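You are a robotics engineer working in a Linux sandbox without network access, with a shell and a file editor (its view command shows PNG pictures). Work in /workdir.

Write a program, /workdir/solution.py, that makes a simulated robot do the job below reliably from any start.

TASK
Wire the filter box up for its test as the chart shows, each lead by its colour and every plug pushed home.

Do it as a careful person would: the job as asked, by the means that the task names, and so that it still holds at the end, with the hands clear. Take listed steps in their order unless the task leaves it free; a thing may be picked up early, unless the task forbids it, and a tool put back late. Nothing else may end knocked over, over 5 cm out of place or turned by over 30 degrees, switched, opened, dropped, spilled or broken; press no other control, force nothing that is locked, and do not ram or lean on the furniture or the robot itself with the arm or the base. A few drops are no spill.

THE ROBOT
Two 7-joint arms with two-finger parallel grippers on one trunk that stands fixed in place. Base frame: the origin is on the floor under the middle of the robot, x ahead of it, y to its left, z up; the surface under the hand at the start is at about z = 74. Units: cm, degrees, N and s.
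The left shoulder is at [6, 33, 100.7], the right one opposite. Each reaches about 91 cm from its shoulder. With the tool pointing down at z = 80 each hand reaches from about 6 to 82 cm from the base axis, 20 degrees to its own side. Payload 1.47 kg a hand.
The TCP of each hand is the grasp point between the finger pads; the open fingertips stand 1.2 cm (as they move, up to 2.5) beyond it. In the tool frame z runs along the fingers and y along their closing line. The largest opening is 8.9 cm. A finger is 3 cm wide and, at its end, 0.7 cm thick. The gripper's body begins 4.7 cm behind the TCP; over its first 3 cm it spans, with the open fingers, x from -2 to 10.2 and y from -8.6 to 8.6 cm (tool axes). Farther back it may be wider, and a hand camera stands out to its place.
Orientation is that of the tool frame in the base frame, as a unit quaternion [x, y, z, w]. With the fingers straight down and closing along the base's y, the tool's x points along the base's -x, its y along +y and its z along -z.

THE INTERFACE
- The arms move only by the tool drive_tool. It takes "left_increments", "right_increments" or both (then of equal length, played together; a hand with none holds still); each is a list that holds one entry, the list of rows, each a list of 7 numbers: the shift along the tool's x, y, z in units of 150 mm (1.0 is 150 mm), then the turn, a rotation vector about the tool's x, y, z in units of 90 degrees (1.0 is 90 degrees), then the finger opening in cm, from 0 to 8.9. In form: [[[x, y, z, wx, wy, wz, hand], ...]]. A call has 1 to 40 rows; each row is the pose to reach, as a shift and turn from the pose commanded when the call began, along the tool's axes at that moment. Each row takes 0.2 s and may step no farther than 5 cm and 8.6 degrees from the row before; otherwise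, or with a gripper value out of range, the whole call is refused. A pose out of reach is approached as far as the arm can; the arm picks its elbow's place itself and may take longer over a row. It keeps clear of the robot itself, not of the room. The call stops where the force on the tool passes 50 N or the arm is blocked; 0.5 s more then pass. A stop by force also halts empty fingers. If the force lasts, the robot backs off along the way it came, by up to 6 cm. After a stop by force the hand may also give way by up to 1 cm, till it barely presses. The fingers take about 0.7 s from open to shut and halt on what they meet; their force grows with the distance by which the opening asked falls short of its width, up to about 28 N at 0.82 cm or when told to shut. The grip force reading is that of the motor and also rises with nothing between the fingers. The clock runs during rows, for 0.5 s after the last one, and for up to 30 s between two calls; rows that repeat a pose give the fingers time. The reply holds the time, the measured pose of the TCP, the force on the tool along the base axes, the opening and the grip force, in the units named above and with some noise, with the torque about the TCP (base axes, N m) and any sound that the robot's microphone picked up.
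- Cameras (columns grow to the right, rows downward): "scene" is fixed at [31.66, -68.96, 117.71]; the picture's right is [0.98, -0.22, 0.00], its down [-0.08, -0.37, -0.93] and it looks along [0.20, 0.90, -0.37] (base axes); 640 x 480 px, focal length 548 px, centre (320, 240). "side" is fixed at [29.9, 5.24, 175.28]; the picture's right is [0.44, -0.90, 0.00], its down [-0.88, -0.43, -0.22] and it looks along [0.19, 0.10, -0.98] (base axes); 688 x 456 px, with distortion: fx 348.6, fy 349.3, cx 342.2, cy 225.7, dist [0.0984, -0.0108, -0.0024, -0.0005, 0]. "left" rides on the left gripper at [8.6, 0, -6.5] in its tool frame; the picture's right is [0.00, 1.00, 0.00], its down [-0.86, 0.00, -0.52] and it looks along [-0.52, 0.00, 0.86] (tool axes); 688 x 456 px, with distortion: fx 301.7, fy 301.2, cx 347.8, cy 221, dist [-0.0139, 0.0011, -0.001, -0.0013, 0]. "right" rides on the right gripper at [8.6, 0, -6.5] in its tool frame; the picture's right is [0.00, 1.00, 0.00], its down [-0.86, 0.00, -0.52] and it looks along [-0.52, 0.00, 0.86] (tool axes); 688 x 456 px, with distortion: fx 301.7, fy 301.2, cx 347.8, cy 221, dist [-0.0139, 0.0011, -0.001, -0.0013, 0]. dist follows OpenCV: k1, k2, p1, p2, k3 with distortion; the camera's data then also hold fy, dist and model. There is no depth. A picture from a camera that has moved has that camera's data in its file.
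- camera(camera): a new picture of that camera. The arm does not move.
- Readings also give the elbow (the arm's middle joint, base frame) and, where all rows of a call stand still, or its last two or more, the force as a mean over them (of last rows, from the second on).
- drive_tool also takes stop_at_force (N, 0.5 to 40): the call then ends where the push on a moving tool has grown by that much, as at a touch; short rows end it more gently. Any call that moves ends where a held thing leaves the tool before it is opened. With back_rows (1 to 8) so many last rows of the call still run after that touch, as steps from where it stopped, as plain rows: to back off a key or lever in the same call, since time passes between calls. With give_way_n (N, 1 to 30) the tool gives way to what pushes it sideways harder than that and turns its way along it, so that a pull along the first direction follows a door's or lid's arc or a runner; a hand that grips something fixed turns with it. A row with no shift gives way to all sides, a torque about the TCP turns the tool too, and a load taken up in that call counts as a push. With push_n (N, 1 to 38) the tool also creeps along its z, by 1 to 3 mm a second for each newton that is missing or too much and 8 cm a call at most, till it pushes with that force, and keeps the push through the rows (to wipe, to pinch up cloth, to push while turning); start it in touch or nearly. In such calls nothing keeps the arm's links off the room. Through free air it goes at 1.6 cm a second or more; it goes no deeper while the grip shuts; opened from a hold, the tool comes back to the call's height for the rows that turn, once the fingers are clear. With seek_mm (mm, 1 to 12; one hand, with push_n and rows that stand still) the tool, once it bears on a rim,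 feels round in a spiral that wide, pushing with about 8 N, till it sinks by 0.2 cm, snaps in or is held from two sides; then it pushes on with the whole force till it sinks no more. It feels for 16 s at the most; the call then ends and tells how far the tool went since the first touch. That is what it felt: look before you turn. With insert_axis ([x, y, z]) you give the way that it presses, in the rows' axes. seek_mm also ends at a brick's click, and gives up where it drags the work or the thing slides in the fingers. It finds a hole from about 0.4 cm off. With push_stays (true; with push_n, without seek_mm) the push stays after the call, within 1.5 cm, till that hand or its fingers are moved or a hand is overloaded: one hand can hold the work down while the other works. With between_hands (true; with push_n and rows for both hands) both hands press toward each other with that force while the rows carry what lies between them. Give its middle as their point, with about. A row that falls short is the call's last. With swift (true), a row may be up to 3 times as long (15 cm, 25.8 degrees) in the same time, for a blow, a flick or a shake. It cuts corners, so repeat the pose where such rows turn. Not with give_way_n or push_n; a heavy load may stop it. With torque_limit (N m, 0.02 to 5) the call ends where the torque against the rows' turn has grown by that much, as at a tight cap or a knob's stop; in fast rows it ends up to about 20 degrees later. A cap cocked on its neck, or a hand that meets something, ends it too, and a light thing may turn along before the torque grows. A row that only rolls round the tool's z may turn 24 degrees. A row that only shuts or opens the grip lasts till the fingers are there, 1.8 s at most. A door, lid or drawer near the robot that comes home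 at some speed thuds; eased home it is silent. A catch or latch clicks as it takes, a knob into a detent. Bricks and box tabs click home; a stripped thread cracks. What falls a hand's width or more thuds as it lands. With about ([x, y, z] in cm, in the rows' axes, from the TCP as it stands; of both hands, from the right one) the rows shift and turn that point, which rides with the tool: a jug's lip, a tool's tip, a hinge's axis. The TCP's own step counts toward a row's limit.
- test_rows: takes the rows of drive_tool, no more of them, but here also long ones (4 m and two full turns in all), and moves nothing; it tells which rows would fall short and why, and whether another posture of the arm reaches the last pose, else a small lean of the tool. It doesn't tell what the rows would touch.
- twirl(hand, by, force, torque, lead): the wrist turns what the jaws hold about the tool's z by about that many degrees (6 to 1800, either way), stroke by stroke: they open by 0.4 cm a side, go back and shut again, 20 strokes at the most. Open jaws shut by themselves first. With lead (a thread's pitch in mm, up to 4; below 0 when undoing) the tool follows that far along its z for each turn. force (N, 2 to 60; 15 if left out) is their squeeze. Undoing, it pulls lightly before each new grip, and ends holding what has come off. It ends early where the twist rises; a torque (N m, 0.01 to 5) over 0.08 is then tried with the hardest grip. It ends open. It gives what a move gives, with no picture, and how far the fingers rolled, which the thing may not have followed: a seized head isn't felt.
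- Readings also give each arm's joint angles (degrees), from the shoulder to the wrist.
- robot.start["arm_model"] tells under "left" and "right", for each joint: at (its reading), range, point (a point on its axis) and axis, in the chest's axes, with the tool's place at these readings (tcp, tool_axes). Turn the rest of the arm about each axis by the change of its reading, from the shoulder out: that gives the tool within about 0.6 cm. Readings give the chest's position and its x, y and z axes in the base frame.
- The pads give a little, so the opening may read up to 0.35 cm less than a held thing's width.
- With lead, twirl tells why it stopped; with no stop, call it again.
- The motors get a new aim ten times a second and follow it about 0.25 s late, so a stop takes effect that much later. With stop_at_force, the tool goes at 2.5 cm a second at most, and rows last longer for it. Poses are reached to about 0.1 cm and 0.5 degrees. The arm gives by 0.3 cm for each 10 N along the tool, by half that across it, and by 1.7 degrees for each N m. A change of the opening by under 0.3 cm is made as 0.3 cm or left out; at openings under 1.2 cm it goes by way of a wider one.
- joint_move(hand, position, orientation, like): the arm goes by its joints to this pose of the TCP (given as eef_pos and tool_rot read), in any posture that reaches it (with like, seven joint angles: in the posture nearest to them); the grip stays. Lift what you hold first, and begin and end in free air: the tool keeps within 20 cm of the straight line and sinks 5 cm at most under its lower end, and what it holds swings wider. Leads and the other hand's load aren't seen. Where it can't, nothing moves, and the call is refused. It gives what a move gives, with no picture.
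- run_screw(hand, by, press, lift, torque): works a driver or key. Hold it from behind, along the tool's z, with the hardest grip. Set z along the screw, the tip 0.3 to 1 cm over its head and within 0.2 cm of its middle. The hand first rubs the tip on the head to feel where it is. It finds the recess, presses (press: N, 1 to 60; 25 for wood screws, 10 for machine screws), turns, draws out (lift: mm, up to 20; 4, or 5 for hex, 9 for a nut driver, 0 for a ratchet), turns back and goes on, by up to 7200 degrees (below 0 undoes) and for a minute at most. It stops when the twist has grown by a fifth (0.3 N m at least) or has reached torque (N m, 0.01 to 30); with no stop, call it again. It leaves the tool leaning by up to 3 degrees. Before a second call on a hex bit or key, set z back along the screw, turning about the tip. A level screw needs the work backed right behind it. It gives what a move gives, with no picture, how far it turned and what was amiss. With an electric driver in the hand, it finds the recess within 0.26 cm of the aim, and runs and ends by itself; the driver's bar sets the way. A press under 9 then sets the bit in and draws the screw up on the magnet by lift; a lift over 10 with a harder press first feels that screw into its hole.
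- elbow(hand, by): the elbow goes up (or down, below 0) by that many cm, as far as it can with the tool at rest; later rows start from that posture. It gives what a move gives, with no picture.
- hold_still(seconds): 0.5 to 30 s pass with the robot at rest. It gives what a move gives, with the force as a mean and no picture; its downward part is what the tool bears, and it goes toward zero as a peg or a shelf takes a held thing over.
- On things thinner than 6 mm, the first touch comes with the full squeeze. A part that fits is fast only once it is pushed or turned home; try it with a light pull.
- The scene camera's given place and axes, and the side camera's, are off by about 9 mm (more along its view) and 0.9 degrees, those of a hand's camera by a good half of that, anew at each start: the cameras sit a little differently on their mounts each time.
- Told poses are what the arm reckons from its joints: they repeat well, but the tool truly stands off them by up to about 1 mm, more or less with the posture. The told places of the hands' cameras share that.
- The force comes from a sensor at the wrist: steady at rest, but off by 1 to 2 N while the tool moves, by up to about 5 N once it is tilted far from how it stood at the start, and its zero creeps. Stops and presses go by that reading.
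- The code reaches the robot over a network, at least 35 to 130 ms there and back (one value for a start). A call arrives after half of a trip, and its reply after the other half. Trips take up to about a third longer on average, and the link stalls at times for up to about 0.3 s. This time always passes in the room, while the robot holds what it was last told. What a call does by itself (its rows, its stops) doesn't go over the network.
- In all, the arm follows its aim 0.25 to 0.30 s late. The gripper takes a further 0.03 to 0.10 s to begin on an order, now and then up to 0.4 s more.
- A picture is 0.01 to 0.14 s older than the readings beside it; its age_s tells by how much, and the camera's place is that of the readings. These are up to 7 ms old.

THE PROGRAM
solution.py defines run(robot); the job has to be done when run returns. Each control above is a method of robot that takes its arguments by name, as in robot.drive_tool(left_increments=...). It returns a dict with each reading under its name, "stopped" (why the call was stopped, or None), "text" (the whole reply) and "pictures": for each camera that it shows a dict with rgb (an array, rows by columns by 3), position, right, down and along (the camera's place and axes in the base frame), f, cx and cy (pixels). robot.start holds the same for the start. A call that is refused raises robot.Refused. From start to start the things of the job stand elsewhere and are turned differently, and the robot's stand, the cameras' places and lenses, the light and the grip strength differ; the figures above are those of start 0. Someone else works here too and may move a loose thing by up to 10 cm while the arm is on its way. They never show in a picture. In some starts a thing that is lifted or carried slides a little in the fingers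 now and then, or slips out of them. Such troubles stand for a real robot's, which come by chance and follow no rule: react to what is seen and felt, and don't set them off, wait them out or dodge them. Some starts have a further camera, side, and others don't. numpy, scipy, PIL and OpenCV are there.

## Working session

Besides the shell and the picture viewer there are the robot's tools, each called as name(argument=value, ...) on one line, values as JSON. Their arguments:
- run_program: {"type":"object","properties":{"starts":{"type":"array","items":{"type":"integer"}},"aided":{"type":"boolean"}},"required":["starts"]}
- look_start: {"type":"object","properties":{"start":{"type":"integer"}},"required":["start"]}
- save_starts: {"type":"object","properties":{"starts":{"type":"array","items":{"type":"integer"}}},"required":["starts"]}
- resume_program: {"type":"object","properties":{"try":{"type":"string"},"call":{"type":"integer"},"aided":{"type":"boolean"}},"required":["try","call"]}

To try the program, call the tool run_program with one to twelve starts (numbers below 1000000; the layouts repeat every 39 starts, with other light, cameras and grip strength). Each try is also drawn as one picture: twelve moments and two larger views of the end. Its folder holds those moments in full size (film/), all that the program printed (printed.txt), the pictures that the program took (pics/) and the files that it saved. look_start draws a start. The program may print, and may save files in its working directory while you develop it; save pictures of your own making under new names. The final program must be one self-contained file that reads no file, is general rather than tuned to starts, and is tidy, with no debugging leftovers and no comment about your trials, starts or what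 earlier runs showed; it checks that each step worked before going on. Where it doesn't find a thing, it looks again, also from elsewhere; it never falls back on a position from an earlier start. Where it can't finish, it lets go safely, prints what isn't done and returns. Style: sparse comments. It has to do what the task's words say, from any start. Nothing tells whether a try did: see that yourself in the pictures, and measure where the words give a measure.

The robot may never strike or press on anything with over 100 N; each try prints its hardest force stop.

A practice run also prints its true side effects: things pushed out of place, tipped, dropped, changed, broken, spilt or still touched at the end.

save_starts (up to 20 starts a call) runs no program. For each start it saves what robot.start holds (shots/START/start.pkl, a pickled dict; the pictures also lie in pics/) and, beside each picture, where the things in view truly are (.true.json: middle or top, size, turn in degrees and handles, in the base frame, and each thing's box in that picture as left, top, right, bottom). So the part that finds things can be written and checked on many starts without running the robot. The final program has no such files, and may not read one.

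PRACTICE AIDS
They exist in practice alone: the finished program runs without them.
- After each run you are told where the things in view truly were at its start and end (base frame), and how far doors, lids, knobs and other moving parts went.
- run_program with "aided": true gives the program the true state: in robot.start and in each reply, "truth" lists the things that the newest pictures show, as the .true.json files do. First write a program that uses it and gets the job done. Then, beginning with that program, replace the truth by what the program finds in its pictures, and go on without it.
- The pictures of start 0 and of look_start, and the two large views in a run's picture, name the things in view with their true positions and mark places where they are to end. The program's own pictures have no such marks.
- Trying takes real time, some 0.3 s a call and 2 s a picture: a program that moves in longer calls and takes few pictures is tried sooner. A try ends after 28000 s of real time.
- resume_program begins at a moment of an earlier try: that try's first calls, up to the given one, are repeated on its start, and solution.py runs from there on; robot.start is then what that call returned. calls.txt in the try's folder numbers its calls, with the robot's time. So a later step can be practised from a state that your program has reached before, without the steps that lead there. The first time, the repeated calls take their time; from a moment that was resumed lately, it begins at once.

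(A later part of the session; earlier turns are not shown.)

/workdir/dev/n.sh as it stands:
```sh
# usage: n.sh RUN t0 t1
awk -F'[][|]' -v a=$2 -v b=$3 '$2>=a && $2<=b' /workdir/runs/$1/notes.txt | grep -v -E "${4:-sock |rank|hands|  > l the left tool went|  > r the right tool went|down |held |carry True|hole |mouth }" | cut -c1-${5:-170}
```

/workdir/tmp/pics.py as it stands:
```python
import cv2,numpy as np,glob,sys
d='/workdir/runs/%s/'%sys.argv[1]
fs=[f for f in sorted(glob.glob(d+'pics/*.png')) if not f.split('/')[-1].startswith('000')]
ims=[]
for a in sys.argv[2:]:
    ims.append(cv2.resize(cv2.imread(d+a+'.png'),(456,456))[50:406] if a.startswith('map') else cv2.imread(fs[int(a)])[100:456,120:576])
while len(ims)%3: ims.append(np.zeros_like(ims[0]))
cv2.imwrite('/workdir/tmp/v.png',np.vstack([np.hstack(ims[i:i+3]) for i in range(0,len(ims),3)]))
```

run_program(starts=[2006,2003])

```text
start 2006: the program ran to its end; ended at 618 s after 342 calls; force stops 0; side effects: none; picture: runs/033_start2006/film.png
truly, at the start (base frame, cm): red lead middle [44.4, 17.3, 74.3]; red plug middle [56.0, 22.6, 74.7], turned -82.0 degrees; red plug middle [57.0, 15.5, 74.7], turned -82.0 degrees; yellow lead middle [39.1, 5.7, 74.3]; yellow plug middle [50.9, 10.9, 74.7], turned -82.0 degrees; yellow plug middle [51.9, 3.8, 74.7], turned -82.0 degrees; green lead middle [41.4, -9.7, 74.4]; green plug middle [53.7, -7.0, 74.7], turned -90.0 degrees; green plug middle [53.8, -14.2, 74.7], turned -90.0 degrees; blue lead middle [32.7, -8.3, 74.2]; blue plug middle [45.6, -8.1, 74.7], turned -105.0 degrees; blue plug middle [43.7, -15.0, 74.7], turned -105.0 degrees; power unit middle [67.5, 27.2, 78.2], turned -86.0 degrees; filter box middle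 [68.0, 14.0, 77.7], turned -90.0 degrees; oscilloscope middle [67.5, -4.0, 80.7], turned -90.0 degrees
truly, at the end (base frame, cm): red lead middle [48.5, 21.9, 76.2]; red plug middle [60.1, 26.7, 78.2], turned -86.0 degrees; red plug middle [60.7, 18.8, 78.2], turned -90.0 degrees; yellow lead middle [48.9, 7.7, 76.0]; yellow plug middle [60.9, 14.0, 78.2], turned -90.0 degrees; yellow plug middle [60.9, 1.6, 78.2], turned -90.0 degrees; green lead middle [50.7, -4.4, 76.5]; green plug middle [60.9, 9.2, 78.2], turned -90.0 degrees; green plug middle [60.9, -18.5, 78.2], turned -90.0 degrees; blue lead middle [49.1, -17.5, 76.0]; blue plug middle [60.9, -9.6, 78.2], turned -90.0 degrees; blue plug middle [60.9, -25.5, 78.2], turned -91.0 degrees; signal generator middle [67.6, -22.5, 78.7], turned -90.0 degrees; filter box middle [68.1, 14.0, 77.7], turned -90.0 degrees; power unit middle [67.5, 27.2, 78.2], turned -86.0 degrees; oscilloscope middle [67.6, -4.0, 80.7], turned -90.0 degrees
END {'==': 8, 'drag ': 1, 'press gap': 7, 'regrip': 1, 'seek': 1, 'draw out': 1, 'drawn': 1}

start 2003: the program ran to its end; ended at 490 s after 265 calls; force stops 0; side effects: none; picture: runs/033_start2003/film.png
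truly, at the start (base frame, cm): red lead middle [44.9, 35.8, 74.3]; red plug middle [56.6, 40.6, 74.7], turned -84.0 degrees; red plug middle [57.3, 33.5, 74.7], turned -84.0 degrees; yellow lead middle [48.0, 17.7, 74.3]; yellow plug middle [60.6, 20.4, 74.7], turned -94.0 degrees; yellow plug middle [60.0, 13.2, 74.7], turned -94.0 degrees; green lead middle [48.0, 4.8, 74.3]; green plug middle [60.6, 7.7, 74.7], turned -93.0 degrees; green plug middle [60.2, 0.5, 74.7], turned -93.0 degrees; blue lead middle [40.1, -16.1, 74.3]; blue plug middle [47.5, -5.6, 74.7], turned -51.0 degrees; blue plug middle [52.0, -11.2, 74.7], turned -51.0 degrees; signal generator middle [72.5, -12.5, 78.7], turned -90.0 degrees; oscilloscope middle [72.6, 6.0, 80.7], turned -90.0 degrees; filter box middle [73.0, 24.0, 77.7], turned -90.0 degrees
truly, at the end (base frame, cm): red lead middle [53.7, 32.3, 76.2]; red plug middle [65.6, 36.6, 78.3], turned -90.0 degrees; red plug middle [65.7, 28.8, 78.2], turned -89.0 degrees; yellow lead middle [53.9, 18.0, 76.0]; yellow plug middle [65.9, 24.0, 78.2], turned -90.0 degrees; yellow plug middle [65.8, 11.5, 78.2], turned -90.0 degrees; green lead middle [55.7, 5.3, 76.5]; green plug middle [65.9, 19.2, 78.2], turned -90.0 degrees; green plug middle [65.9, -8.5, 78.2], turned -90.0 degrees; blue lead middle [54.1, -7.8, 76.0]; blue plug middle [65.9, 0.3, 78.2], turned -90.0 degrees; blue plug middle [65.9, -15.5, 78.2], turned -90.0 degrees; signal generator middle [72.6, -12.5, 78.7], turned -90.0 degrees; filter box middle [73.1, 24.0, 77.7], turned -90.0 degrees; oscilloscope middle [72.6, 6.0, 80.7], turned -90.0 degrees; power unit middle [73.1, 36.5, 78.2], turned -90.0 degrees
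END {'==': 8, 'drag ': 1, 'press gap': 7, 'regrip': 1, 'seek': 1}
```

```bash
cd /workdir && grep -n -B3 -A14 "draw out" runs/033_start2006/notes.txt | grep -v "sock " | cut -c1-160; k=$(grep "draw out" runs/033_start2006/notes.txt | sed -E 's/\[[0-9]+\|([0-9]+)\].*/\1/'); python tmp/pics.py 033_start2006 $((k-2)) $((k-1)) $k map$k $((k+1)) $((k+2))
```

```text
194-[418|61] loose g(61,-14,119)
195-[418|61] rank [(('generator', 'OUT'), 0.03, 4.1)]
196-[418|61] hands [(1.6, 'left'), (0.4, 'right')]
197:[432|64] draw out ('generator', 'OUT') [ 59.2 -13.9  74.8] right (array([51.5, -6.1, 76.9]), -30)
198-[432|64] grip c2.1 turn -30 open 3.5 behind 0.0 screened 0 firm 0
199-[432|64] travel right [52. -6. 85.] as is 1.2 best 0.1 [  89.05   12.24  -56.96  112.22   -3.86   54.26 -114.63]
200-[443|64] down [0.15 0.06 0.05] [ 0.   0.  -0.2]
201-[449|64] drawn [-9.  -0.   0.2] 0.23 [ 0.5  0.3 -0.3]
202-[457|64] NOT YET ('generator', 'OUT')
205-[459|65] loose g(51,-14,-52)
206-[459|65] rank [(('generator', 'OUT'), 0.58, 10.19)]
207-[459|65] hands [(5.2, 'left'), (0.1, 'right')]
208-[459|65] == ('generator', 'OUT') green [ 51.4 -14.1  74.8] -52 right ('generator', 'OUT')
209-[459|65] travel right [ 50. -12.  85.] as is 1.5 best 0.1 [ 41.05   2.29  -9.47 116.68 -16.76  60.54 -87.72]
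210-[463|66] loose g(51,-14,-50)
211-[463|66] hover [ 51.43 -14.19  74.76] y-50 p0.0 m0.88 
```

View /workdir/tmp/v.png

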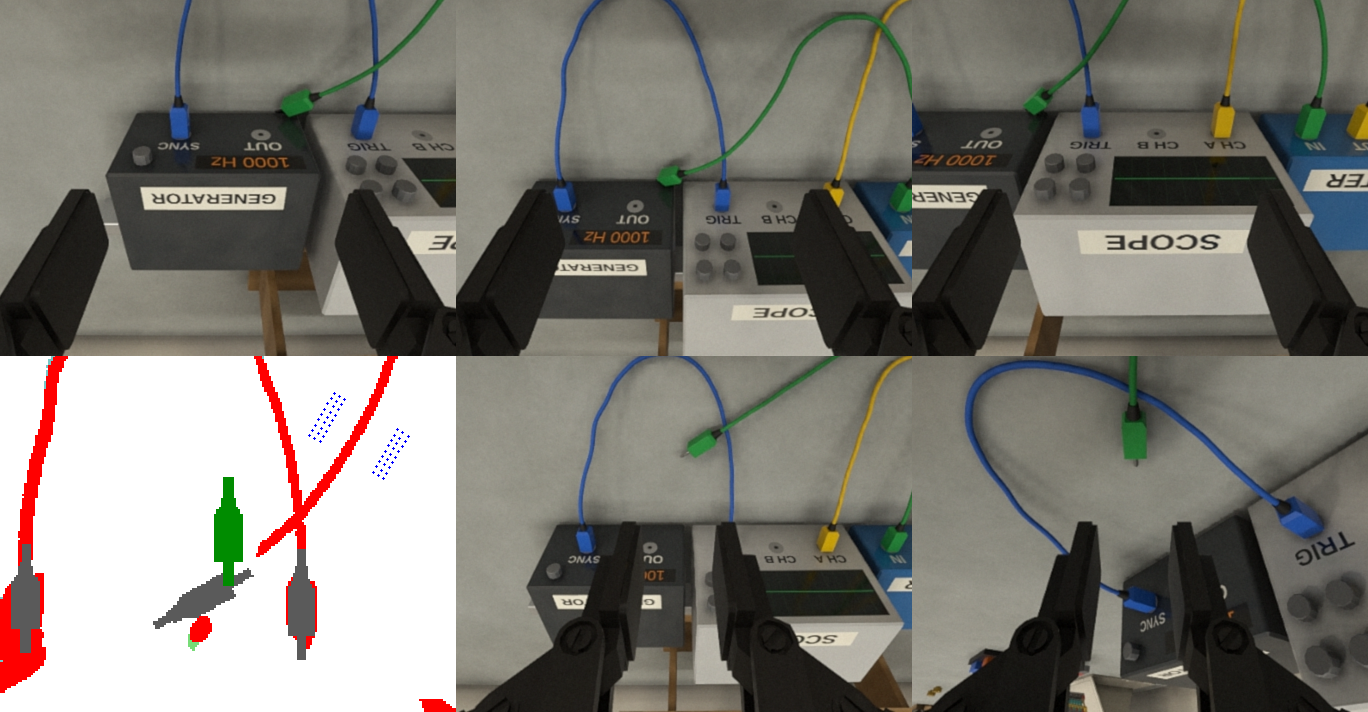

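run_program(starts=[2010,2011,2012,2013,2014,2015,2016,2017,2018,2019,2020,2021])

```text
start 2010: the program ran to its end; ended at 473 s after 267 calls; force stops 0; side effects: none; picture: runs/034_start2010/film.png
truly, at the start (base frame, cm): red lead middle [37.0, 23.3, 74.3]; red plug middle [48.6, 28.3, 74.7], turned -84.0 degrees; red plug middle [49.4, 21.1, 74.7], turned -84.0 degrees; yellow lead middle [38.1, 7.3, 74.3]; yellow plug middle [47.2, 16.4, 74.7], turned -61.0 degrees; yellow plug middle [50.6, 10.1, 74.7], turned -61.0 degrees; green lead middle [37.2, -7.0, 74.3]; green plug middle [47.4, 0.9, 74.7], turned -69.0 degrees; green plug middle [50.0, -5.8, 74.7], turned -69.0 degrees; blue lead middle [25.7, -16.9, 74.1]; blue plug middle [37.8, -12.6, 74.7], turned -86.0 degrees; blue plug middle [38.3, -19.7, 74.7], turned -86.0 degrees; signal generator middle [62.5, -17.5, 78.7], turned -90.0 degrees; oscilloscope middle [62.5, 1.0, 80.7], turned -90.0 degrees; filter box middle [63.0, 19.0, 77.7], turned -90.0 degrees
truly, at the end (base frame, cm): red lead middle [43.2, 26.7, 76.2]; red plug middle [54.4, 31.7, 78.2], turned -87.0 degrees; red plug middle [55.7, 23.8, 78.2], turned -90.0 degrees; yellow lead middle [43.9, 12.7, 76.0]; yellow plug middle [55.9, 19.0, 78.2], turned -90.0 degrees; yellow plug middle [55.8, 6.6, 78.2], turned -90.0 degrees; green lead middle [45.7, 0.3, 76.5]; green plug middle [55.9, 14.2, 78.2], turned -90.0 degrees; green plug middle [55.9, -13.5, 78.2], turned -90.0 degrees; blue lead middle [44.1, -12.7, 76.0]; blue plug middle [55.9, -4.6, 78.2], turned -90.0 degrees; blue plug middle [55.9, -20.5, 78.2], turned -90.0 degrees; power unit middle [61.8, 32.1, 78.2], turned -88.0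 degrees; signal generator middle [62.6, -17.5, 78.7], turned -90.0 degrees; filter box middle [63.1, 19.0, 77.7], turned -90.0 degrees; oscilloscope middle [62.6, 1.0, 80.7], turned -90.0 degrees
END {'==': 8, 'drag ': 1, 'press gap': 7, 'regrip': 1, 'seek': 3}

start 2011: the program ran to its end; ended at 521 s after 260 calls; force stops 0; side effects: none; picture: runs/034_start2011/film.png
truly, at the start (base frame, cm): red lead middle [40.7, 5.1, 74.3]; red plug middle [52.7, 9.2, 74.7], turned -88.0 degrees; red plug middle [53.0, 2.0, 74.7], turned -88.0 degrees; yellow lead middle [47.2, -0.3, 74.4]; yellow plug middle [59.9, 2.3, 74.7], turned -96.0 degrees; yellow plug middle [59.2, -4.8, 74.7], turned -97.0 degrees; green lead middle [44.3, -17.7, 74.5]; green plug middle [56.3, -12.4, 74.7], turned -79.0 degrees; green plug middle [56.8, -18.6, 74.7], turned -79.0 degrees; blue lead middle [46.1, -23.5, 74.3]; blue plug middle [59.0, -23.7, 74.7], turned -106.0 degrees; blue plug middle [56.9, -30.4, 74.7], turned -106.0 degrees; power unit middle [72.6, 22.2, 78.2], turned -86.0 degrees; filter box middle [73.0, 9.0, 77.7], turned -90.0 degrees; oscilloscope middle [72.5, -9.0, 80.7], turned -90.0 degrees; signal generator middle [72.5, -27.5, 78.7], turned -90.0 degrees
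truly, at the end (base frame, cm): red lead middle [53.9, 15.7, 76.2]; red plug middle [65.4, 21.7, 78.2], turned -86.0 degrees; red plug middle [65.7, 13.8, 78.2], turned -90.0 degrees; yellow lead middle [54.2, 4.9, 76.0]; yellow plug middle [65.9, 9.0, 78.2], turned -90.0 degrees; yellow plug middle [65.9, -3.4, 78.2], turned -90.0 degrees; green lead middle [55.8, -9.6, 76.2]; green plug middle [65.9, 4.2, 78.2], turned -90.0 degrees; green plug middle [65.9, -23.5, 78.2], turned -90.0 degrees; blue lead middle [54.0, -22.4, 76.1]; blue plug middle [65.8, -14.6, 78.2], turned -90.0 degrees; blue plug middle [65.9, -30.5, 78.2], turned -90.0 degrees; signal generator middle [72.6, -27.5, 78.7], turned -90.0 degrees; filter box middle [73.1, 9.0, 77.7], turned -90.0 degrees; oscilloscope middle [72.6, -9.0, 80.7], turned -90.0 degrees; power unit middle [72.8, 22.2, 78.2], turned -86.0 degrees
END {'==': 8, 'press gap': 7, 'seek': 3}

start 2012: the program ran to its end; ended at 527 s after 289 calls; force stops 0; side effects: none; picture: runs/034_start2012/film.png
truly, at the start (base frame, cm): red lead middle [44.6, 25.9, 74.3]; red plug middle [57.3, 26.6, 74.7], turned -103.0 degrees; red plug middle [55.6, 19.6, 74.7], turned -103.0 degrees; yellow lead middle [49.0, 11.8, 74.3]; yellow plug middle [61.7, 9.4, 74.7], turned -117.0 degrees; yellow plug middle [58.4, 3.0, 74.7], turned -117.0 degrees; green lead middle [48.6, -8.5, 74.3]; green plug middle [60.9, -4.6, 74.7], turned -89.0 degrees; green plug middle [61.1, -11.8, 74.7], turned -89.0 degrees; blue lead middle [48.7, -24.9, 74.3]; blue plug middle [61.4, -22.6, 74.7], turned -96.0 degrees; blue plug middle [60.6, -29.8, 74.7], turned -96.0 degrees; power unit middle [70.2, 22.6, 78.2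], turned -83.0 degrees; oscilloscope middle [72.5, -9.0, 80.7], turned -90.0 degrees; signal generator middle [72.5, -27.5, 78.7], turned -90.0 degrees; filter box middle [73.0, 9.0, 77.7], turned -90.0 degrees
truly, at the end (base frame, cm): red lead middle [52.7, 15.7, 76.1]; red plug middle [63.0, 21.7, 78.2], turned -83.0 degrees; red plug middle [65.7, 13.8, 78.2], turned -90.0 degrees; yellow lead middle [53.9, 2.6, 76.0]; yellow plug middle [65.9, 9.0, 78.2], turned -90.0 degrees; yellow plug middle [65.9, -3.4, 78.2], turned -90.0 degrees; green lead middle [55.7, -9.7, 76.5]; green plug middle [65.9, 4.2, 78.2], turned -90.0 degrees; green plug middle [65.9, -23.5, 78.2], turned -90.0 degrees; blue lead middle [54.1, -22.4, 76.0]; blue plug middle [65.8, -14.6, 78.2], turned -90.0 degrees; blue plug middle [65.9, -30.5, 78.2], turned -90.0 degrees; power unit middle [70.4, 22.7, 78.2], turned -83.0 degrees; signal generator middle [72.6, -27.5, 78.7], turned -90.0 degrees; filter box middle [73.1, 9.0, 77.7], turned -90.0 degrees; oscilloscope middle [72.6, -9.0, 80.7], turned -90.0 degrees
END {'==': 8, 'drag ': 1, 'press gap': 7, 'regrip': 1, 'seek': 2}

start 2013: the program ran to its end; ended at 485 s after 259 calls; force stops 0; side effects: none; picture: runs/034_start2013/film.png
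truly, at the start (base frame, cm): red lead middle [44.5, 26.3, 74.3]; red plug middle [53.5, 35.3, 74.7], turned -62.0 degrees; red plug middle [56.9, 28.9, 74.7], turned -62.0 degrees; yellow lead middle [46.9, 13.5, 74.4]; yellow plug middle [56.0, 22.6, 74.7], turned -61.0 degrees; yellow plug middle [59.4, 16.3, 74.7], turned -61.0 degrees; green lead middle [48.2, 3.5, 74.4]; green plug middle [60.5, 2.2, 74.7], turned -116.0 degrees; green plug middle [58.6, -5.0, 74.7], turned -116.0 degrees; blue lead middle [46.0, -20.3, 74.3]; blue plug middle [54.3, -10.4, 74.7], turned -56.0 degrees; blue plug middle [58.3, -16.3, 74.7], turned -56.0 degrees; power unit middle [73.0, 36.5, 78.2], turned -90.0 degrees; filter box middle [73.0, 24.0, 77.7], turned -90.0 degrees; signal generator middle [72.5, -12.5, 78.7], turned -90.0 degrees; oscilloscope middle [72.6, 6.0, 80.7], turned -90.0 degrees
truly, at the end (base frame, cm): red lead middle [53.8, 32.2, 76.2]; red plug middle [65.7, 36.5, 78.2], turned -90.0 degrees; red plug middle [65.7, 28.8, 78.2], turned -90.0 degrees; yellow lead middle [53.9, 17.5, 76.0]; yellow plug middle [65.9, 24.0, 78.2], turned -90.0 degrees; yellow plug middle [65.9, 11.5, 78.2], turned -90.0 degrees; green lead middle [55.8, 5.4, 76.1]; green plug middle [65.9, 19.2, 78.2], turned -90.0 degrees; green plug middle [65.9, -8.5, 78.2], turned -90.0 degrees; blue lead middle [54.1, -7.4, 76.1]; blue plug middle [65.9, 0.4, 78.2], turned -90.0 degrees; blue plug middle [65.8, -15.5, 78.2], turned -91.0 degrees; signal generator middle [72.6, -12.5, 78.7], turned -90.0 degrees; filter box middle [73.1, 24.0, 77.7], turned -90.0 degrees; oscilloscope middle [72.7, 6.0, 80.7], turned -90.0 degrees; power unit middle [73.1, 36.5, 78.2],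 turned -90.0 degrees
END {'==': 8, 'press gap': 7, 'seek': 2}

start 2014: the program ran to its end; ended at 505 s after 271 calls; force stops 0; side effects: none; picture: runs/034_start2014/film.png
truly, at the start (base frame, cm): red lead middle [36.3, 28.3, 74.3]; red plug middle [48.2, 32.8, 74.7], turned -86.0 degrees; red plug middle [48.7, 25.6, 74.7], turned -86.0 degrees; yellow lead middle [35.4, 17.2, 74.3]; yellow plug middle [48.1, 18.8, 74.7], turned -99.0 degrees; yellow plug middle [47.0, 11.7, 74.7], turned -99.0 degrees; green lead middle [33.8, -0.9, 74.3]; green plug middle [46.1, 3.1, 74.7], turned -88.0 degrees; green plug middle [46.3, -4.1, 74.7], turned -88.0 degrees; blue lead middle [38.2, -15.6, 74.3]; blue plug middle [49.3, -8.9, 74.7], turned -75.0 degrees; blue plug middle [51.1, -15.9, 74.7], turned -75.0 degrees; power unit middle [63.0, 36.5, 78.2], turned -90.0 degrees; signal generator middle [62.3, -13.3, 78.7], turned -90.0 degrees; oscilloscope middle [62.6, 6.0, 80.7], turned -90.0 degrees; filter box middle [63.0, 24.0, 77.7], turned -90.0 degrees
truly, at the end (base frame, cm): red lead middle [43.7, 32.3, 76.1]; red plug middle [55.6, 36.5, 78.2], turned -90.0 degrees; red plug middle [55.7, 28.8, 78.2], turned -90.0 degrees; yellow lead middle [43.9, 17.6, 75.9]; yellow plug middle [55.9, 24.0, 78.2], turned -90.0 degrees; yellow plug middle [55.8, 11.5, 78.2], turned -90.0 degrees; green lead middle [45.9, 5.1, 76.2]; green plug middle [55.9, 19.2, 78.2], turned -90.0 degrees; green plug middle [55.7, -9.2, 78.2], turned -91.0 degrees; blue lead middle [44.0, -7.8, 76.1]; blue plug middle [55.9, 0.3, 78.2], turned -90.0 degrees; blue plug middle [55.6, -16.2, 78.2], turned -91.0 degrees; signal generator middle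 [62.4, -13.3, 78.7], turned -91.0 degrees; filter box middle [63.1, 24.0, 77.7], turned -90.0 degrees; oscilloscope middle [62.6, 5.9, 80.7], turned -90.0 degrees; power unit middle [63.0, 36.5, 78.2], turned -90.0 degrees
END {'==': 8, 'drag ': 1, 'press gap': 7, 'regrip': 1, 'seek': 3}

start 2015: the program ran to its end; ended at 546 s after 286 calls; force stops 0; side effects: none; picture: runs/034_start2015/film.png
truly, at the start (base frame, cm): red lead middle [43.3, 27.0, 74.3]; red plug middle [55.0, 22.0, 74.7], turned -130.0 degrees; red plug middle [50.4, 16.5, 74.7], turned -130.0 degrees; yellow lead middle [39.2, 10.0, 74.3]; yellow plug middle [52.0, 11.6, 74.7], turned -99.0 degrees; yellow plug middle [50.8, 4.5, 74.7], turned -99.0 degrees; green lead middle [40.5, -11.9, 74.4]; green plug middle [50.9, -4.1, 74.7], turned -69.0 degrees; green plug middle [53.3, -10.8, 74.7], turned -70.0 degrees; blue lead middle [37.8, -15.0, 74.4]; blue plug middle [49.3, -20.5, 74.7], turned -134.0 degrees; blue plug middle [44.5, -26.1, 74.7], turned -128.0 degrees; oscilloscope middle [67.5, -4.0, 80.7], turned -90.0 degrees; power unit middle [68.0, 26.5, 78.2], turned -90.0 degrees; filter box middle [68.0, 14.0, 77.7], turned -90.0 degrees; signal generator middle [67.5, -22.5, 78.7], turned -90.0 degrees
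truly, at the end (base frame, cm): red lead middle [48.7, 22.5, 76.2]; red plug middle [60.6, 26.5, 78.3], turned -90.0 degrees; red plug middle [60.7, 18.8, 78.2], turned -90.0 degrees; yellow lead middle [48.9, 8.0, 76.0]; yellow plug middle [60.9, 14.0, 78.2], turned -90.0 degrees; yellow plug middle [60.9, 1.6, 78.2], turned -90.0 degrees; green lead middle [50.7, -4.7, 76.4]; green plug middle [60.9, 9.2, 78.2], turned -90.0 degrees; green plug middle [60.9, -18.5, 78.2], turned -90.0 degrees; blue lead middle [49.1, -17.3, 76.0]; blue plug middle [60.9, -9.6, 78.2], turned -90.0 degrees; blue plug middle [60.8, -25.5, 78.2], turned -90.0 degrees; signal generator middle [67.6, -22.5, 78.7], turned -90.0 degrees; filter box middle [68.1, 14.0, 77.7], turned -90.0 degrees; oscilloscope middle [67.6, -4.0, 80.7], turned -90.0 degrees; power unit middle [68.0, 26.5, 78.2], turned -90.0 degrees
END {'==': 8, 'drag ': 1, 'press gap': 7, 'regrip': 1, 'seek': 2}

start 2016: the program ran to its end; ended at 1052 s after 549 calls; force stops 0; side effects: none; picture: runs/034_start2016/film.png
truly, at the start (base frame, cm): red lead middle [30.7, 27.6, 74.3]; red plug middle [43.1, 30.6, 74.7], turned -93.0 degrees; red plug middle [42.7, 23.4, 74.7], turned -93.0 degrees; yellow lead middle [32.8, 1.6, 74.4]; yellow plug middle [44.4, 7.1, 74.7], turned -82.0 degrees; yellow plug middle [45.7, 0.0, 74.7], turned -85.0 degrees; green lead middle [30.9, -3.1, 74.4]; green plug middle [43.2, -5.8, 74.7], turned -117.0 degrees; green plug middle [40.4, -12.0, 74.7], turned -117.0 degrees; blue lead middle [33.7, -19.7, 74.3]; blue plug middle [46.2, -16.6, 74.7], turned -92.0 degrees; blue plug middle [45.9, -23.8, 74.7], turned -92.0 degrees; power unit middle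 [55.2, 27.7, 78.2], turned -82.0 degrees; filter box middle [58.0, 14.0, 77.7], turned -90.0 degrees; oscilloscope middle [57.5, -4.0, 80.7], turned -90.0 degrees; signal generator middle [57.5, -22.5, 78.7], turned -90.0 degrees
truly, at the end (base frame, cm): red lead middle [37.0, 20.2, 76.0]; red plug middle [47.9, 26.6, 78.1], turned -82.0 degrees; red plug middle [49.6, 17.6, 78.2], turned -85.0 degrees; yellow lead middle [39.6, 4.1, 76.6]; yellow plug middle [50.2, 12.8, 78.2], turned -85.0 degrees; yellow plug middle [50.8, 1.6, 78.2], turned -90.0 degrees; green lead middle [31.0, 2.1, 75.8]; green plug middle [50.5, 8.0, 78.2], turned -84.0 degrees; green plug middle [24.8, -12.3, 75.0], turned -156.0 degrees; blue lead middle [41.0, -15.9, 75.1]; blue plug middle [50.9, -9.6, 78.2], turned -90.0 degrees; blue plug middle [55.1, -21.3, 74.7], turned -101.0 degrees; power unit middle [55.3, 27.7, 78.2], turned -82.0 degrees; signal generator middle [48.6, -25.2, 79.4], turned -143.0 degrees; oscilloscope middle [57.6, -4.0, 80.7], turned -90.0 degrees; filter box middle [57.4, 13.5, 77.7], turned -85.0 degrees
Not plugged in: generator SYNC, generator OUT
END {'==': 27, 'drag ': 2, 'part ': 1, 'caught': 14, 'left the tool': 4, 'no hole': 1, 'put back': 2, 'regrip': 2, 'lost box': 43, 'seek': 3, 'draw out': 7, 'drawn': 6}

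start 2017: the program ran to its end; ended at 475 s after 261 calls; force stops 0; side effects: none; picture: runs/034_start2017/film.png
truly, at the start (base frame, cm): red lead middle [47.7, 22.8, 74.3]; red plug middle [60.3, 24.0, 74.7], turned -101.0 degrees; red plug middle [58.9, 16.9, 74.7], turned -101.0 degrees; yellow lead middle [45.0, 9.6, 74.3]; yellow plug middle [57.9, 10.3, 74.7], turned -103.0 degrees; yellow plug middle [56.2, 3.2, 74.7], turned -103.0 degrees; green lead middle [48.9, -11.1, 74.3]; green plug middle [61.6, -8.7, 74.7], turned -95.0 degrees; green plug middle [60.9, -15.8, 74.7], turned -95.0 degrees; blue lead middle [39.3, -20.8, 74.3]; blue plug middle [52.1, -19.0, 74.7], turned -98.0 degrees; blue plug middle [51.1, -26.1, 74.7], turned -98.0 degrees; oscilloscope middle [72.5, -9.0, 80.7], turned -90.0 degrees; power unit middle [71.6, 22.9, 78.2], turned -84.0 degrees; signal generator middle [72.5, -27.5, 78.7], turned -90.0 degrees; filter box middle [73.0, 9.0, 77.7], turned -90.0 degrees
truly, at the end (base frame, cm): red lead middle [53.2, 16.7, 76.1]; red plug middle [64.4, 22.1, 78.2], turned -85.0 degrees; red plug middle [65.7, 13.8, 78.2], turned -90.0 degrees; yellow lead middle [53.9, 2.5, 76.0]; yellow plug middle [65.9, 9.0, 78.2], turned -90.0 degrees; yellow plug middle [65.9, -3.4, 78.2], turned -90.0 degrees; green lead middle [55.7, -9.7, 76.5]; green plug middle [65.9, 4.2, 78.2], turned -90.0 degrees; green plug middle [65.9, -23.5, 78.2], turned -90.0 degrees; blue lead middle [54.1, -22.2, 76.0]; blue plug middle [65.9, -14.6, 78.2], turned -90.0 degrees; blue plug middle [65.9, -30.5, 78.2], turned -90.0 degrees; signal generator middle [72.6, -27.5, 78.7], turned -90.0 degrees; filter box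 middle [73.1, 9.0, 77.7], turned -90.0 degrees; power unit middle [71.8, 22.9, 78.2], turned -84.0 degrees; oscilloscope middle [72.6, -9.0, 80.7], turned -90.0 degrees
END {'==': 8, 'press gap': 7, 'seek': 2}

start 2018: the program ran to its end; ended at 492 s after 260 calls; force stops 0; side effects: none; picture: runs/034_start2018/film.png
truly, at the start (base frame, cm): red lead middle [39.4, 26.6, 74.3]; red plug middle [51.5, 23.1, 74.7], turned -123.0 degrees; red plug middle [47.7, 17.0, 74.7], turned -123.0 degrees; yellow lead middle [43.9, 5.6, 74.3]; yellow plug middle [55.0, 12.2, 74.7], turned -76.0 degrees; yellow plug middle [56.7, 5.2, 74.7], turned -76.0 degrees; green lead middle [38.1, -16.1, 74.3]; green plug middle [49.9, -10.2, 74.7], turned -76.0 degrees; green plug middle [50.5, -17.2, 74.7], turned -80.0 degrees; blue lead middle [40.2, -27.0, 74.3]; blue plug middle [53.0, -27.7, 74.7], turned -110.0 degrees; blue plug middle [50.7, -34.6, 74.7], turned -112.0 degrees; power unit middle [66.5, 22.2, 78.2], turned -89.0 degrees; filter box middle [68.0, 9.0, 77.7], turned -90.0 degrees; signal generator middle [66.2, -27.9, 78.7], turned -93.0 degrees; oscilloscope middle [67.5, -9.0, 80.7], turned -90.0 degrees
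truly, at the end (base frame, cm): red lead middle [48.0, 16.9, 76.1]; red plug middle [59.1, 22.0, 78.2], turned -89.0 degrees; red plug middle [60.7, 13.8, 78.2], turned -90.0 degrees; yellow lead middle [48.9, 2.3, 76.0]; yellow plug middle [60.9, 9.0, 78.2], turned -90.0 degrees; yellow plug middle [60.9, -3.4, 78.2], turned -90.0 degrees; green lead middle [50.2, -9.3, 76.1]; green plug middle [60.9, 4.1, 78.2], turned -90.0 degrees; green plug middle [59.9, -23.4, 78.2], turned -94.0 degrees; blue lead middle [48.3, -22.0, 76.1]; blue plug middle [60.8, -14.6, 78.2], turned -90.0 degrees; blue plug middle [59.4, -30.4, 78.2], turned -93.0 degrees; signal generator middle [66.4, -27.8, 78.7], turned -93.0 degrees; power unit middle [66.5, 22.2, 78.2], turned -89.0 degrees; filter box middle [68.1, 9.0, 77.7], turned -90.0 degrees; oscilloscope middle [67.6, -9.0, 80.7], turned -90.0 degrees
END {'==': 8, 'press gap': 7, 'seek': 2}

start 2019: the program ran to its end; ended at 489 s after 262 calls; force stops 0; side effects: none; picture: runs/034_start2019/film.png
truly, at the start (base frame, cm): red lead middle [36.4, 21.1, 74.3]; red plug middle [48.5, 24.9, 74.7], turned -89.0 degrees; red plug middle [48.6, 17.7, 74.7], turned -89.0 degrees; yellow lead middle [38.9, 9.0, 74.3]; yellow plug middle [51.8, 9.0, 74.7], turned -106.0 degrees; yellow plug middle [49.8, 2.1, 74.7], turned -106.0 degrees; green lead middle [33.2, -9.0, 74.3]; green plug middle [45.5, -6.1, 74.7], turned -90.0 degrees; green plug middle [45.5, -13.3, 74.7], turned -90.0 degrees; blue lead middle [26.3, -23.9, 74.2]; blue plug middle [35.1, -14.4, 74.7], turned -59.0 degrees; blue plug middle [38.8, -20.6, 74.7], turned -59.0 degrees; power unit middle [61.5, 27.3, 78.2],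 turned -85.0 degrees; oscilloscope middle [62.5, -4.0, 80.7], turned -90.0 degrees; signal generator middle [62.5, -22.5, 78.7], turned -90.0 degrees; filter box middle [63.0, 14.0, 77.7], turned -90.0 degrees
truly, at the end (base frame, cm): red lead middle [43.2, 21.4, 76.1]; red plug middle [54.4, 26.7, 78.2], turned -85.0 degrees; red plug middle [55.7, 18.8, 78.2], turned -90.0 degrees; yellow lead middle [43.9, 7.6, 75.9]; yellow plug middle [55.9, 14.0, 78.2], turned -90.0 degrees; yellow plug middle [55.8, 1.6, 78.2], turned -90.0 degrees; green lead middle [45.8, -4.5, 76.2]; green plug middle [55.9, 9.2, 78.2], turned -90.0 degrees; green plug middle [55.9, -18.5, 78.2], turned -90.0 degrees; blue lead middle [44.0, -17.4, 76.1]; blue plug middle [55.8, -9.6, 78.2], turned -90.0 degrees; blue plug middle [55.8, -25.5, 78.2], turned -90.0 degrees; signal generator middle [62.6, -22.5, 78.7], turned -90.0 degrees; power unit middle [61.8, 27.3, 78.2], turned -85.0 degrees; filter box middle [63.1, 14.0, 77.7], turned -90.0 degrees; oscilloscope middle [62.6, -4.0, 80.7], turned -90.0 degrees
END {'==': 8, 'press gap': 7, 'seek': 2}

start 2020: the program ran to its end; ended at 524 s after 267 calls; force stops 0; side effects: none; picture: runs/034_start2020/film.png
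truly, at the start (base frame, cm): red lead middle [42.2, 30.1, 74.3]; red plug middle [54.3, 26.4, 74.7], turned -124.0 degrees; red plug middle [50.3, 20.4, 74.7], turned -124.0 degrees; yellow lead middle [43.5, 0.5, 74.3]; yellow plug middle [51.2, 10.8, 74.7], turned -53.0 degrees; yellow plug middle [55.5, 5.0, 74.7], turned -53.0 degrees; green lead middle [30.4, 1.6, 74.0]; green plug middle [41.8, 7.6, 74.7], turned -79.0 degrees; green plug middle [43.2, 0.5, 74.7], turned -78.0 degrees; blue lead middle [41.0, -31.4, 74.3]; blue plug middle [50.7, -23.0, 74.7], turned -65.0 degrees; blue plug middle [53.7, -29.5, 74.7], turned -65.0 degrees; signal generator middle [66.7, -22.6, 78.7], turned -89.0 degrees; oscilloscope middle [67.5, -4.0, 80.7], turned -90.0 degrees; power unit middle [68.0, 26.5, 78.2], turned -90.0 degrees; filter box middle [68.0, 14.0, 77.7], turned -90.0 degrees
truly, at the end (base frame, cm): red lead middle [48.7, 22.2, 76.1]; red plug middle [60.6, 26.3, 78.2], turned -89.0 degrees; red plug middle [60.7, 18.8, 78.2], turned -90.0 degrees; yellow lead middle [48.9, 8.1, 76.0]; yellow plug middle [60.9, 14.0, 78.2], turned -90.0 degrees; yellow plug middle [60.9, 1.6, 78.2], turned -90.0 degrees; green lead middle [50.4, -4.6, 76.4]; green plug middle [60.9, 9.2, 78.2], turned -90.0 degrees; green plug middle [60.1, -18.6, 78.2], turned -90.0 degrees; blue lead middle [48.7, -17.3, 76.0]; blue plug middle [60.8, -9.6, 78.2], turned -91.0 degrees; blue plug middle [60.1, -25.6, 78.2], turned -90.0 degrees; signal generator middle [66.9, -22.6, 78.7], turned -90.0 degrees; filter box middle [68.1, 14.0, 77.7], turned -90.0 degrees; oscilloscope middle [67.6, -4.0, 80.7], turned -90.0 degrees; power unit middle [68.1, 26.4, 78.2],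 turned -89.0 degrees
END {'==': 8, 'press gap': 7, 'seek': 1}

start 2021: the program ran to its end; ended at 491 s after 268 calls; force stops 0; side effects: none; picture: runs/034_start2021/film.png
truly, at the start (base frame, cm): red lead middle [48.3, 26.8, 74.3]; red plug middle [61.0, 27.8, 74.7], turned -102.0 degrees; red plug middle [59.5, 20.8, 74.7], turned -102.0 degrees; yellow lead middle [46.0, 0.2, 74.3]; yellow plug middle [54.3, 9.9, 74.7], turned -56.0 degrees; yellow plug middle [58.3, 4.0, 74.7], turned -57.0 degrees; green lead middle [42.5, -5.1, 74.4]; green plug middle [55.4, -2.9, 74.7], turned -97.0 degrees; green plug middle [54.2, -10.1, 74.7], turned -97.0 degrees; blue lead middle [43.0, -18.8, 74.3]; blue plug middle [54.9, -14.0, 74.7], turned -84.0 degrees; blue plug middle [55.6, -21.2, 74.7], turned -84.0 degrees; power unit middle [73.0, 21.5, 78.2], turned -90.0 degrees; filter box middle [73.0, 9.0, 77.7], turned -90.0 degrees; signal generator middle [71.3, -28.1, 78.7], turned -92.0 degrees; oscilloscope middle [72.5, -9.0, 80.7], turned -90.0 degrees
truly, at the end (base frame, cm): red lead middle [53.7, 17.2, 76.1]; red plug middle [65.6, 21.5, 78.3], turned -90.0 degrees; red plug middle [65.7, 13.7, 78.2], turned -90.0 degrees; yellow lead middle [53.9, 2.6, 76.1]; yellow plug middle [65.9, 9.0, 78.2], turned -90.0 degrees; yellow plug middle [65.9, -3.4, 78.2], turned -90.0 degrees; green lead middle [55.6, -9.5, 76.1]; green plug middle [65.9, 4.1, 78.2], turned -89.0 degrees; green plug middle [65.6, -23.5, 78.2], turned -94.0 degrees; blue lead middle [53.7, -22.1, 75.9]; blue plug middle [65.9, -14.6, 78.2], turned -90.0 degrees; blue plug middle [65.1, -30.5, 78.2], turned -94.0 degrees; signal generator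 middle [72.0, -28.0, 78.7], turned -94.0 degrees; filter box middle [73.1, 9.0, 77.7], turned -90.0 degrees; oscilloscope middle [72.6, -9.0, 80.7], turned -90.0 degrees; power unit middle [73.0, 21.5, 78.2], turned -90.0 degrees
END {'==': 8, 'drag ': 1, 'press gap': 7, 'regrip': 1, 'seek': 2}
```

```bash
cd /workdir && bash dev/n.sh 034_start2016 30 420 "rank|hands|sock .*True|travel |  > . the (left|right) tool went" 170 | head -130
```

```text
[30|12] cal 72 [0.18 0.3  1.28] {'left': array([ 0.34, -0.24,  0.73,  0.12,  0.23, -0.49]), 'right': array([-0.03,  0.02, -0.14, -0.19,  0.46,  0.52])}
[30|12] box scope [51.93 -4.04 78.23] 0.2 
[30|12] box filter [51.91 13.95 78.23] 0.1 
[30|12] box generator [ 52.01 -22.52  78.23] 0.3 
[30|12] box supply [49.18 26.83 78.23] 8.1 
[39|13] chart {('generator', 'SYNC'): 'blue', ('generator', 'OUT'): 'green', ('scope', 'TRIG'): 'blue', ('scope', 'CH A'): 'yellow', ('filter', 'IN'): 'green', ('filter',
[42|14] loose g(44,-6,-27) g(42,-13,-24) b(47,-17,-2) b(47,-24,-3)
[45|15] loose y(46,7,9) y(47,0,5) g(44,-6,-27) g(42,-13,-24) b(47,-17,-2) b(47,-24,-2)
[48|16] loose r(44,23,-1) y(46,7,7) y(47,0,5) g(41,-13,-27) g(44,-6,-27) b(47,-17,-2) b(47,-24,-2)
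[51|17] loose r(44,31,-2) r(44,23,-1) y(47,0,4) y(45,7,8) g(41,-13,-27) g(44,-6,-27) b(47,-17,-2) b(47,-24,-2)
[51|17] cross [36.2 -1.5] green 0.94 47 yellow 0.00 53
[51|17] cross [24.8  2.3] yellow 0.96 107 green 0.00 102
[51|17] crossed ('filter', 'IN') ('scope', 'CH A') True
[51|17] == ('filter', 'IN') green [44.3 -6.4 74.7] -28 left ('filter', 'IN')
[59|18] loose r(44,31,-2) r(44,23,-1) y(47,0,5) y(45,7,8) g(44,-6,-27) g(41,-13,-26) b(47,-17,-2) b(47,-24,-2)
[59|18] hover [44.28 -6.39 74.73] y-27 p0.0 m0.92 
[59|18] grip c0.0 turn 0 open 2.8 behind 1.9 screened 0 firm 1
[65|18] down [ 0.04 -0.04 -0.04] [-0.6  0.1 -0.3]
[67|19] shut w1.40 [-1.86 -0.14  2.85] [44.24 -6.55 74.7 ] y-27 p-1.5 m0.85 
[77|19] carry True [-0.3  0.2 -0.4] 1.4
[77|20] held [0.01 0.12 0.03] [46.81  9.48 78.17] y0 p0.0 m0.86 
[77|20] hole 0.10 0.07 score 0.96
[82|20] mouth True 0.38 [-1.02 -0.03 -0.07] [-1.4 -1.4 -0.8]
[86|20] push 1.66 [ 0.26 -0.07 -0.07] [-2.4 -1.6  0.7] heard: snap
[95|21] loose r(44,31,-1) r(44,23,-1) y(47,0,4) y(46,7,7) g(41,-13,-34) b(47,-17,-2) b(47,-24,-2)
[95|21] == ('scope', 'CH A') yellow [46.8  0.2 74.7] 4 left ('scope', 'CH A')
[99|22] loose r(44,31,-1) r(44,23,-1) y(47,0,5) y(46,7,9) g(41,-13,-34) b(47,-17,-2) b(47,-24,-2)
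[99|22] hover [46.83  0.21 74.73] y5 p0.0 m0.93 
[99|22] grip c0.0 turn 0 open 2.8 behind 1.9 screened 0 firm 1
[104|22] down [-0.01  0.01  0.03] [ 0.  -0.1  0.2]
[106|23] shut w1.40 [-1.84 -0.02  2.93] [46.82  0.22 74.69] y5 p-1.1 m0.83 
[111|23] carry True [-0.1  0.  -0.4] 1.4
[111|24] held [ 0.   -0.03  0.02] [46.96  1.75 78.21] y0 p-0.1 m0.81 
[111|24] hole -0.03 0.06 score 0.96
[115|24] mouth False 0.23 [-1.17 -0.06 -0.04] [-1.  -1.1 -1.2]
[119|24] seek 1.49 [ 0.09 -0.09  0.04] [-0.9 -0.5 -1.3] heard: snap
[128|25] loose r(44,31,-2) r(44,23,-2) y(46,7,-1) g(41,-13,-46) b(47,-24,-2) b(47,-17,-2)
[128|25] == ('filter', 'OUT') yellow [45.6  7.3 74.7] -2 left ('filter', 'OUT')
[132|26] loose r(44,31,-2) r(44,23,-2) y(46,7,-3) g(41,-13,-46) b(47,-24,-2) b(47,-17,-2)
[132|26] hover [45.6   7.17 74.73] y-3 p0.0 m0.93 
[139|28] solid [45.58  7.19 74.64] y-3 p-3.1 m0.92 
[139|28] grip c2.4 turn 0 open 2.8 behind 1.9 screened 1 firm 0
[145|28] part [-0.02  0.    1.4 ] [ 0.1 -0.4  0. ]
[148|28] down [-0.01 -0.02  0.03] [-0.1 -0.4  0.2]
[152|28] drag [ 2.3 -1.9  0.1] 0.2 [ 0.3  0.  -0.7]
[154|29] regrip 2.1 0.0 [48.07  5.25 74.73] y-3 p0.0 m0.93 
[157|30] shut w1.40 [-1.82 -0.02  2.94] [48.11  5.25 74.69] y-2 p-1.4 m0.80 
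[165|30] carry True [ 0.2 -0.2 -0.3] 1.4
[165|31] held [0.   0.06 0.01] [47.14 14.2  78.24] y0 p2.1 m0.84 
[165|31] hole -0.06 0.10 score 0.96
[170|31] mouth True 0.28 [-1.12 -0.06 -0.08] [-3.4  0.6  0.8]
[173|31] push 1.37 [-0.03 -0.04 -0.03] [-4.   1.1  1.6] heard: snap
[183|32] loose r(44,31,-1) r(44,23,-1) g(41,-13,-65) b(47,-17,-2) b(47,-24,-2)
[183|32] == ('filter', '9V') red [44.  23.5 74.7] -2 left ('filter', '9V')
[186|33] loose r(44,23,-2) r(44,31,-1) g(41,-13,-65) b(47,-17,-2) b(47,-24,-2)
[186|33] hover [44.07 23.36 74.73] y-2 p0.0 m0.93 
[186|33] grip c0.0 turn 0 open 2.8 behind 1.9 screened 0 firm 1
[191|33] down [-0.   -0.03  0.05] [ 0.2  0.  -0.1]
[192|34] shut w1.40 [-1.84 -0.01  2.93] [44.06 23.31 74.72] y-2 p-1.1 m0.81 
[199|34] carry True [ 0.4 -0.3 -0.2] 1.4
[199|35] held [ 0.02 -0.    0.01] [47.   18.98 78.15] y0 p8.7 m0.85 
[199|35] hole -0.06 0.02 score 0.87
[204|35] mouth False 0.16 [-0.84  0.02 -0.02] [-1.6  0.  -0.8]
[215|35] seek 1.27 [0.27 0.07 0.35] [-0.7 -0.4 -1.5] heard: snap
[223|36] loose r(45,31,15) g(41,-13,-66) b(47,-17,-2) b(47,-24,-2)
[223|36] == ('supply', '9V') red [44.6 31.2 74.7] 16 left ('supply', '9V')
[227|37] loose r(45,31,14) g(41,-13,-66) b(47,-17,-2) b(47,-24,-2)
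[227|37] hover [44.61 31.1  74.73] y14 p0.0 m0.93 
[227|37] grip c0.0 turn 0 open 2.8 behind 1.9 screened 0 firm 1
[232|37] down [-0.02 -0.   -0.  ] [ 0.3 -0.6  0.1]
[234|38] shut w1.40 [-1.86  0.01  2.86] [44.59 31.09 74.74] y14 p-1.1 m0.85 
[240|38] carry True [ 0.2  0.  -0.2] 1.4
[240|39] held [-0.01  0.   -0.03] [44.21 26.26 78.21] y8 p0.1 m0.80 
[240|39] hole 0.10 0.06 score 0.86
[245|39] mouth True 0.29 [-0.71 -0.05 -0.05] [-3.7  0.2  2. ]
[248|39] push 1.08 [ 0.08 -0.07 -0.01] [-4.   2.   2.2] heard: snap
[257|40] loose g(41,-13,-66) b(47,-17,-2) b(47,-24,-2)
[257|40] == ('generator', 'OUT') green [ 41.  -12.9  74.7] -66 right ('generator', 'OUT')
[262|41] loose g(41,-13,-66) b(47,-17,-2) b(47,-24,-2)
[262|41] hover [ 40.95 -12.98  74.73] y-66 p0.0 m0.91 
[262|41] grip c0.0 turn 0 open 2.8 behind 1.9 screened 0 firm 1
[267|41] down [ 0.09 -0.06  0.05] [-0.2  0.2  0.6]
[269|42] shut w1.40 [-1.74 -0.07  3.3 ] [ 41.02 -13.    74.3 ] y-66 p1.2 m0.91 
[277|42] carry True [-0.2  0.5  0.2] 1.4
[277|43] held [-0.01  0.05 -0.02] [ 46.92 -18.54  78.28] y0 p0.5 m0.91 
[277|43] hole -0.11 0.01 score 0.96
[282|43] mouth True 0.47 [-0.93 -0.    0.01] [ 0.1  0.2 -0.5]
[286|43] push 1.8 [ 0.4   0.08 -0.34] [-0.7  0.3 -0.5] 
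[303|43] seek 1.79 [ 0.39  0.06 -0.07] [-8.8  9.1 -7.6] 
[306|44] held [ 0.   -0.07  0.02] [ 46.94 -18.62  78.14] y0 p-0.3 m0.90 
[306|44] no hole
[311|44] carry True [ 2.8  1.1 -8.6] 1.48
[311|45] lost box generator ['OUT', 'SYNC'] None
[311|45] high look []
[311|45] box generator [ 52.01 -22.51  78.23] 0.3 
[313|45] carry False [ 0.2  2.9 -3.9] 1.48
[314|45] carry False [-1.4  2.9 -0.6] 1.48
[315|45] put back [  4.27 -10.5   13.12]
[319|45] NOT YET ('generator', 'OUT')
[321|46] lost box generator ['SYNC'] None
[321|46] sock ('generator', 'SYNC') False m0.00 gap 0.00 aside 0.00
[321|46] loose b(45,-16,-1) b(45,-16,-1)
[321|46] == ('scope', 'TRIG') blue [ 44.8 -16.   74.7] -1 right ('scope', 'TRIG')
[324|47] loose b(45,-16,0)
[324|47] hover [ 44.78 -15.88  74.73] y0 p0.0 m0.90 
[324|47] grip c0.0 turn 0 open 2.8 behind 1.9 screened 0 firm 1
[326|47] down [-1.46  0.25  6.03] [ 0.4 -0.1  0.6]
[332|47] NOT YET ('scope', 'TRIG')
[333|48] loose g(45,-24,11) b(45,-16,0)
[333|48] == ('scope', 'TRIG') blue [ 44.8 -15.9  74.7] 0 right ('scope', 'TRIG')
[336|49] lost box generator ['SYNC'] None
[336|49] loose g(45,-24,11) b(45,-16,0)
[336|49] hover [ 44.81 -15.89  74.73] y0 p0.0 m0.91 
[342|51] solid [ 44.83 -15.87  74.6 ] y0 p-1.9 m0.86 
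[342|51] grip c0.5 turn 0 open 4.5 behind 2.7 screened 0 firm 1
[345|51] down [-1.25  0.4   6.07] [-0.2  1.1  0.9]
[350|51] NOT YET ('scope', 'TRIG')
[353|52] lost box generator ['SYNC'] None
[353|52] sock ('generator', 'SYNC') False m0.00 gap 0.00 aside 0.00
[353|52] loose g(44,-27,-26) b(45,-16,-1)
[353|52] == ('generator', 'OUT') green [ 43.8 -26.7  74.7] -27 right ('generator', 'OUT')
[358|52] caught [ 42.19 -25.14  87.42] [-0.6 -0.1  4.4]
[368|52] NOT YET ('generator', 'OUT')
[370|53] lost box generator ['OUT', 'SYNC'] None
[370|53] sock ('generator', 'SYNC') False m0.00 gap 0.00 aside 0.00
[370|53] sock ('generator', 'OUT') False m0.00 gap 0.00 aside 0.00
[370|53] loose b(45,-16,0)
[370|53] == ('scope', 'TRIG') blue [ 44.8 -15.8  74.7] 1 right ('scope', 'TRIG')
[374|54] lost box generator ['SYNC'] None
[374|54] loose b(45,-16,1)
```

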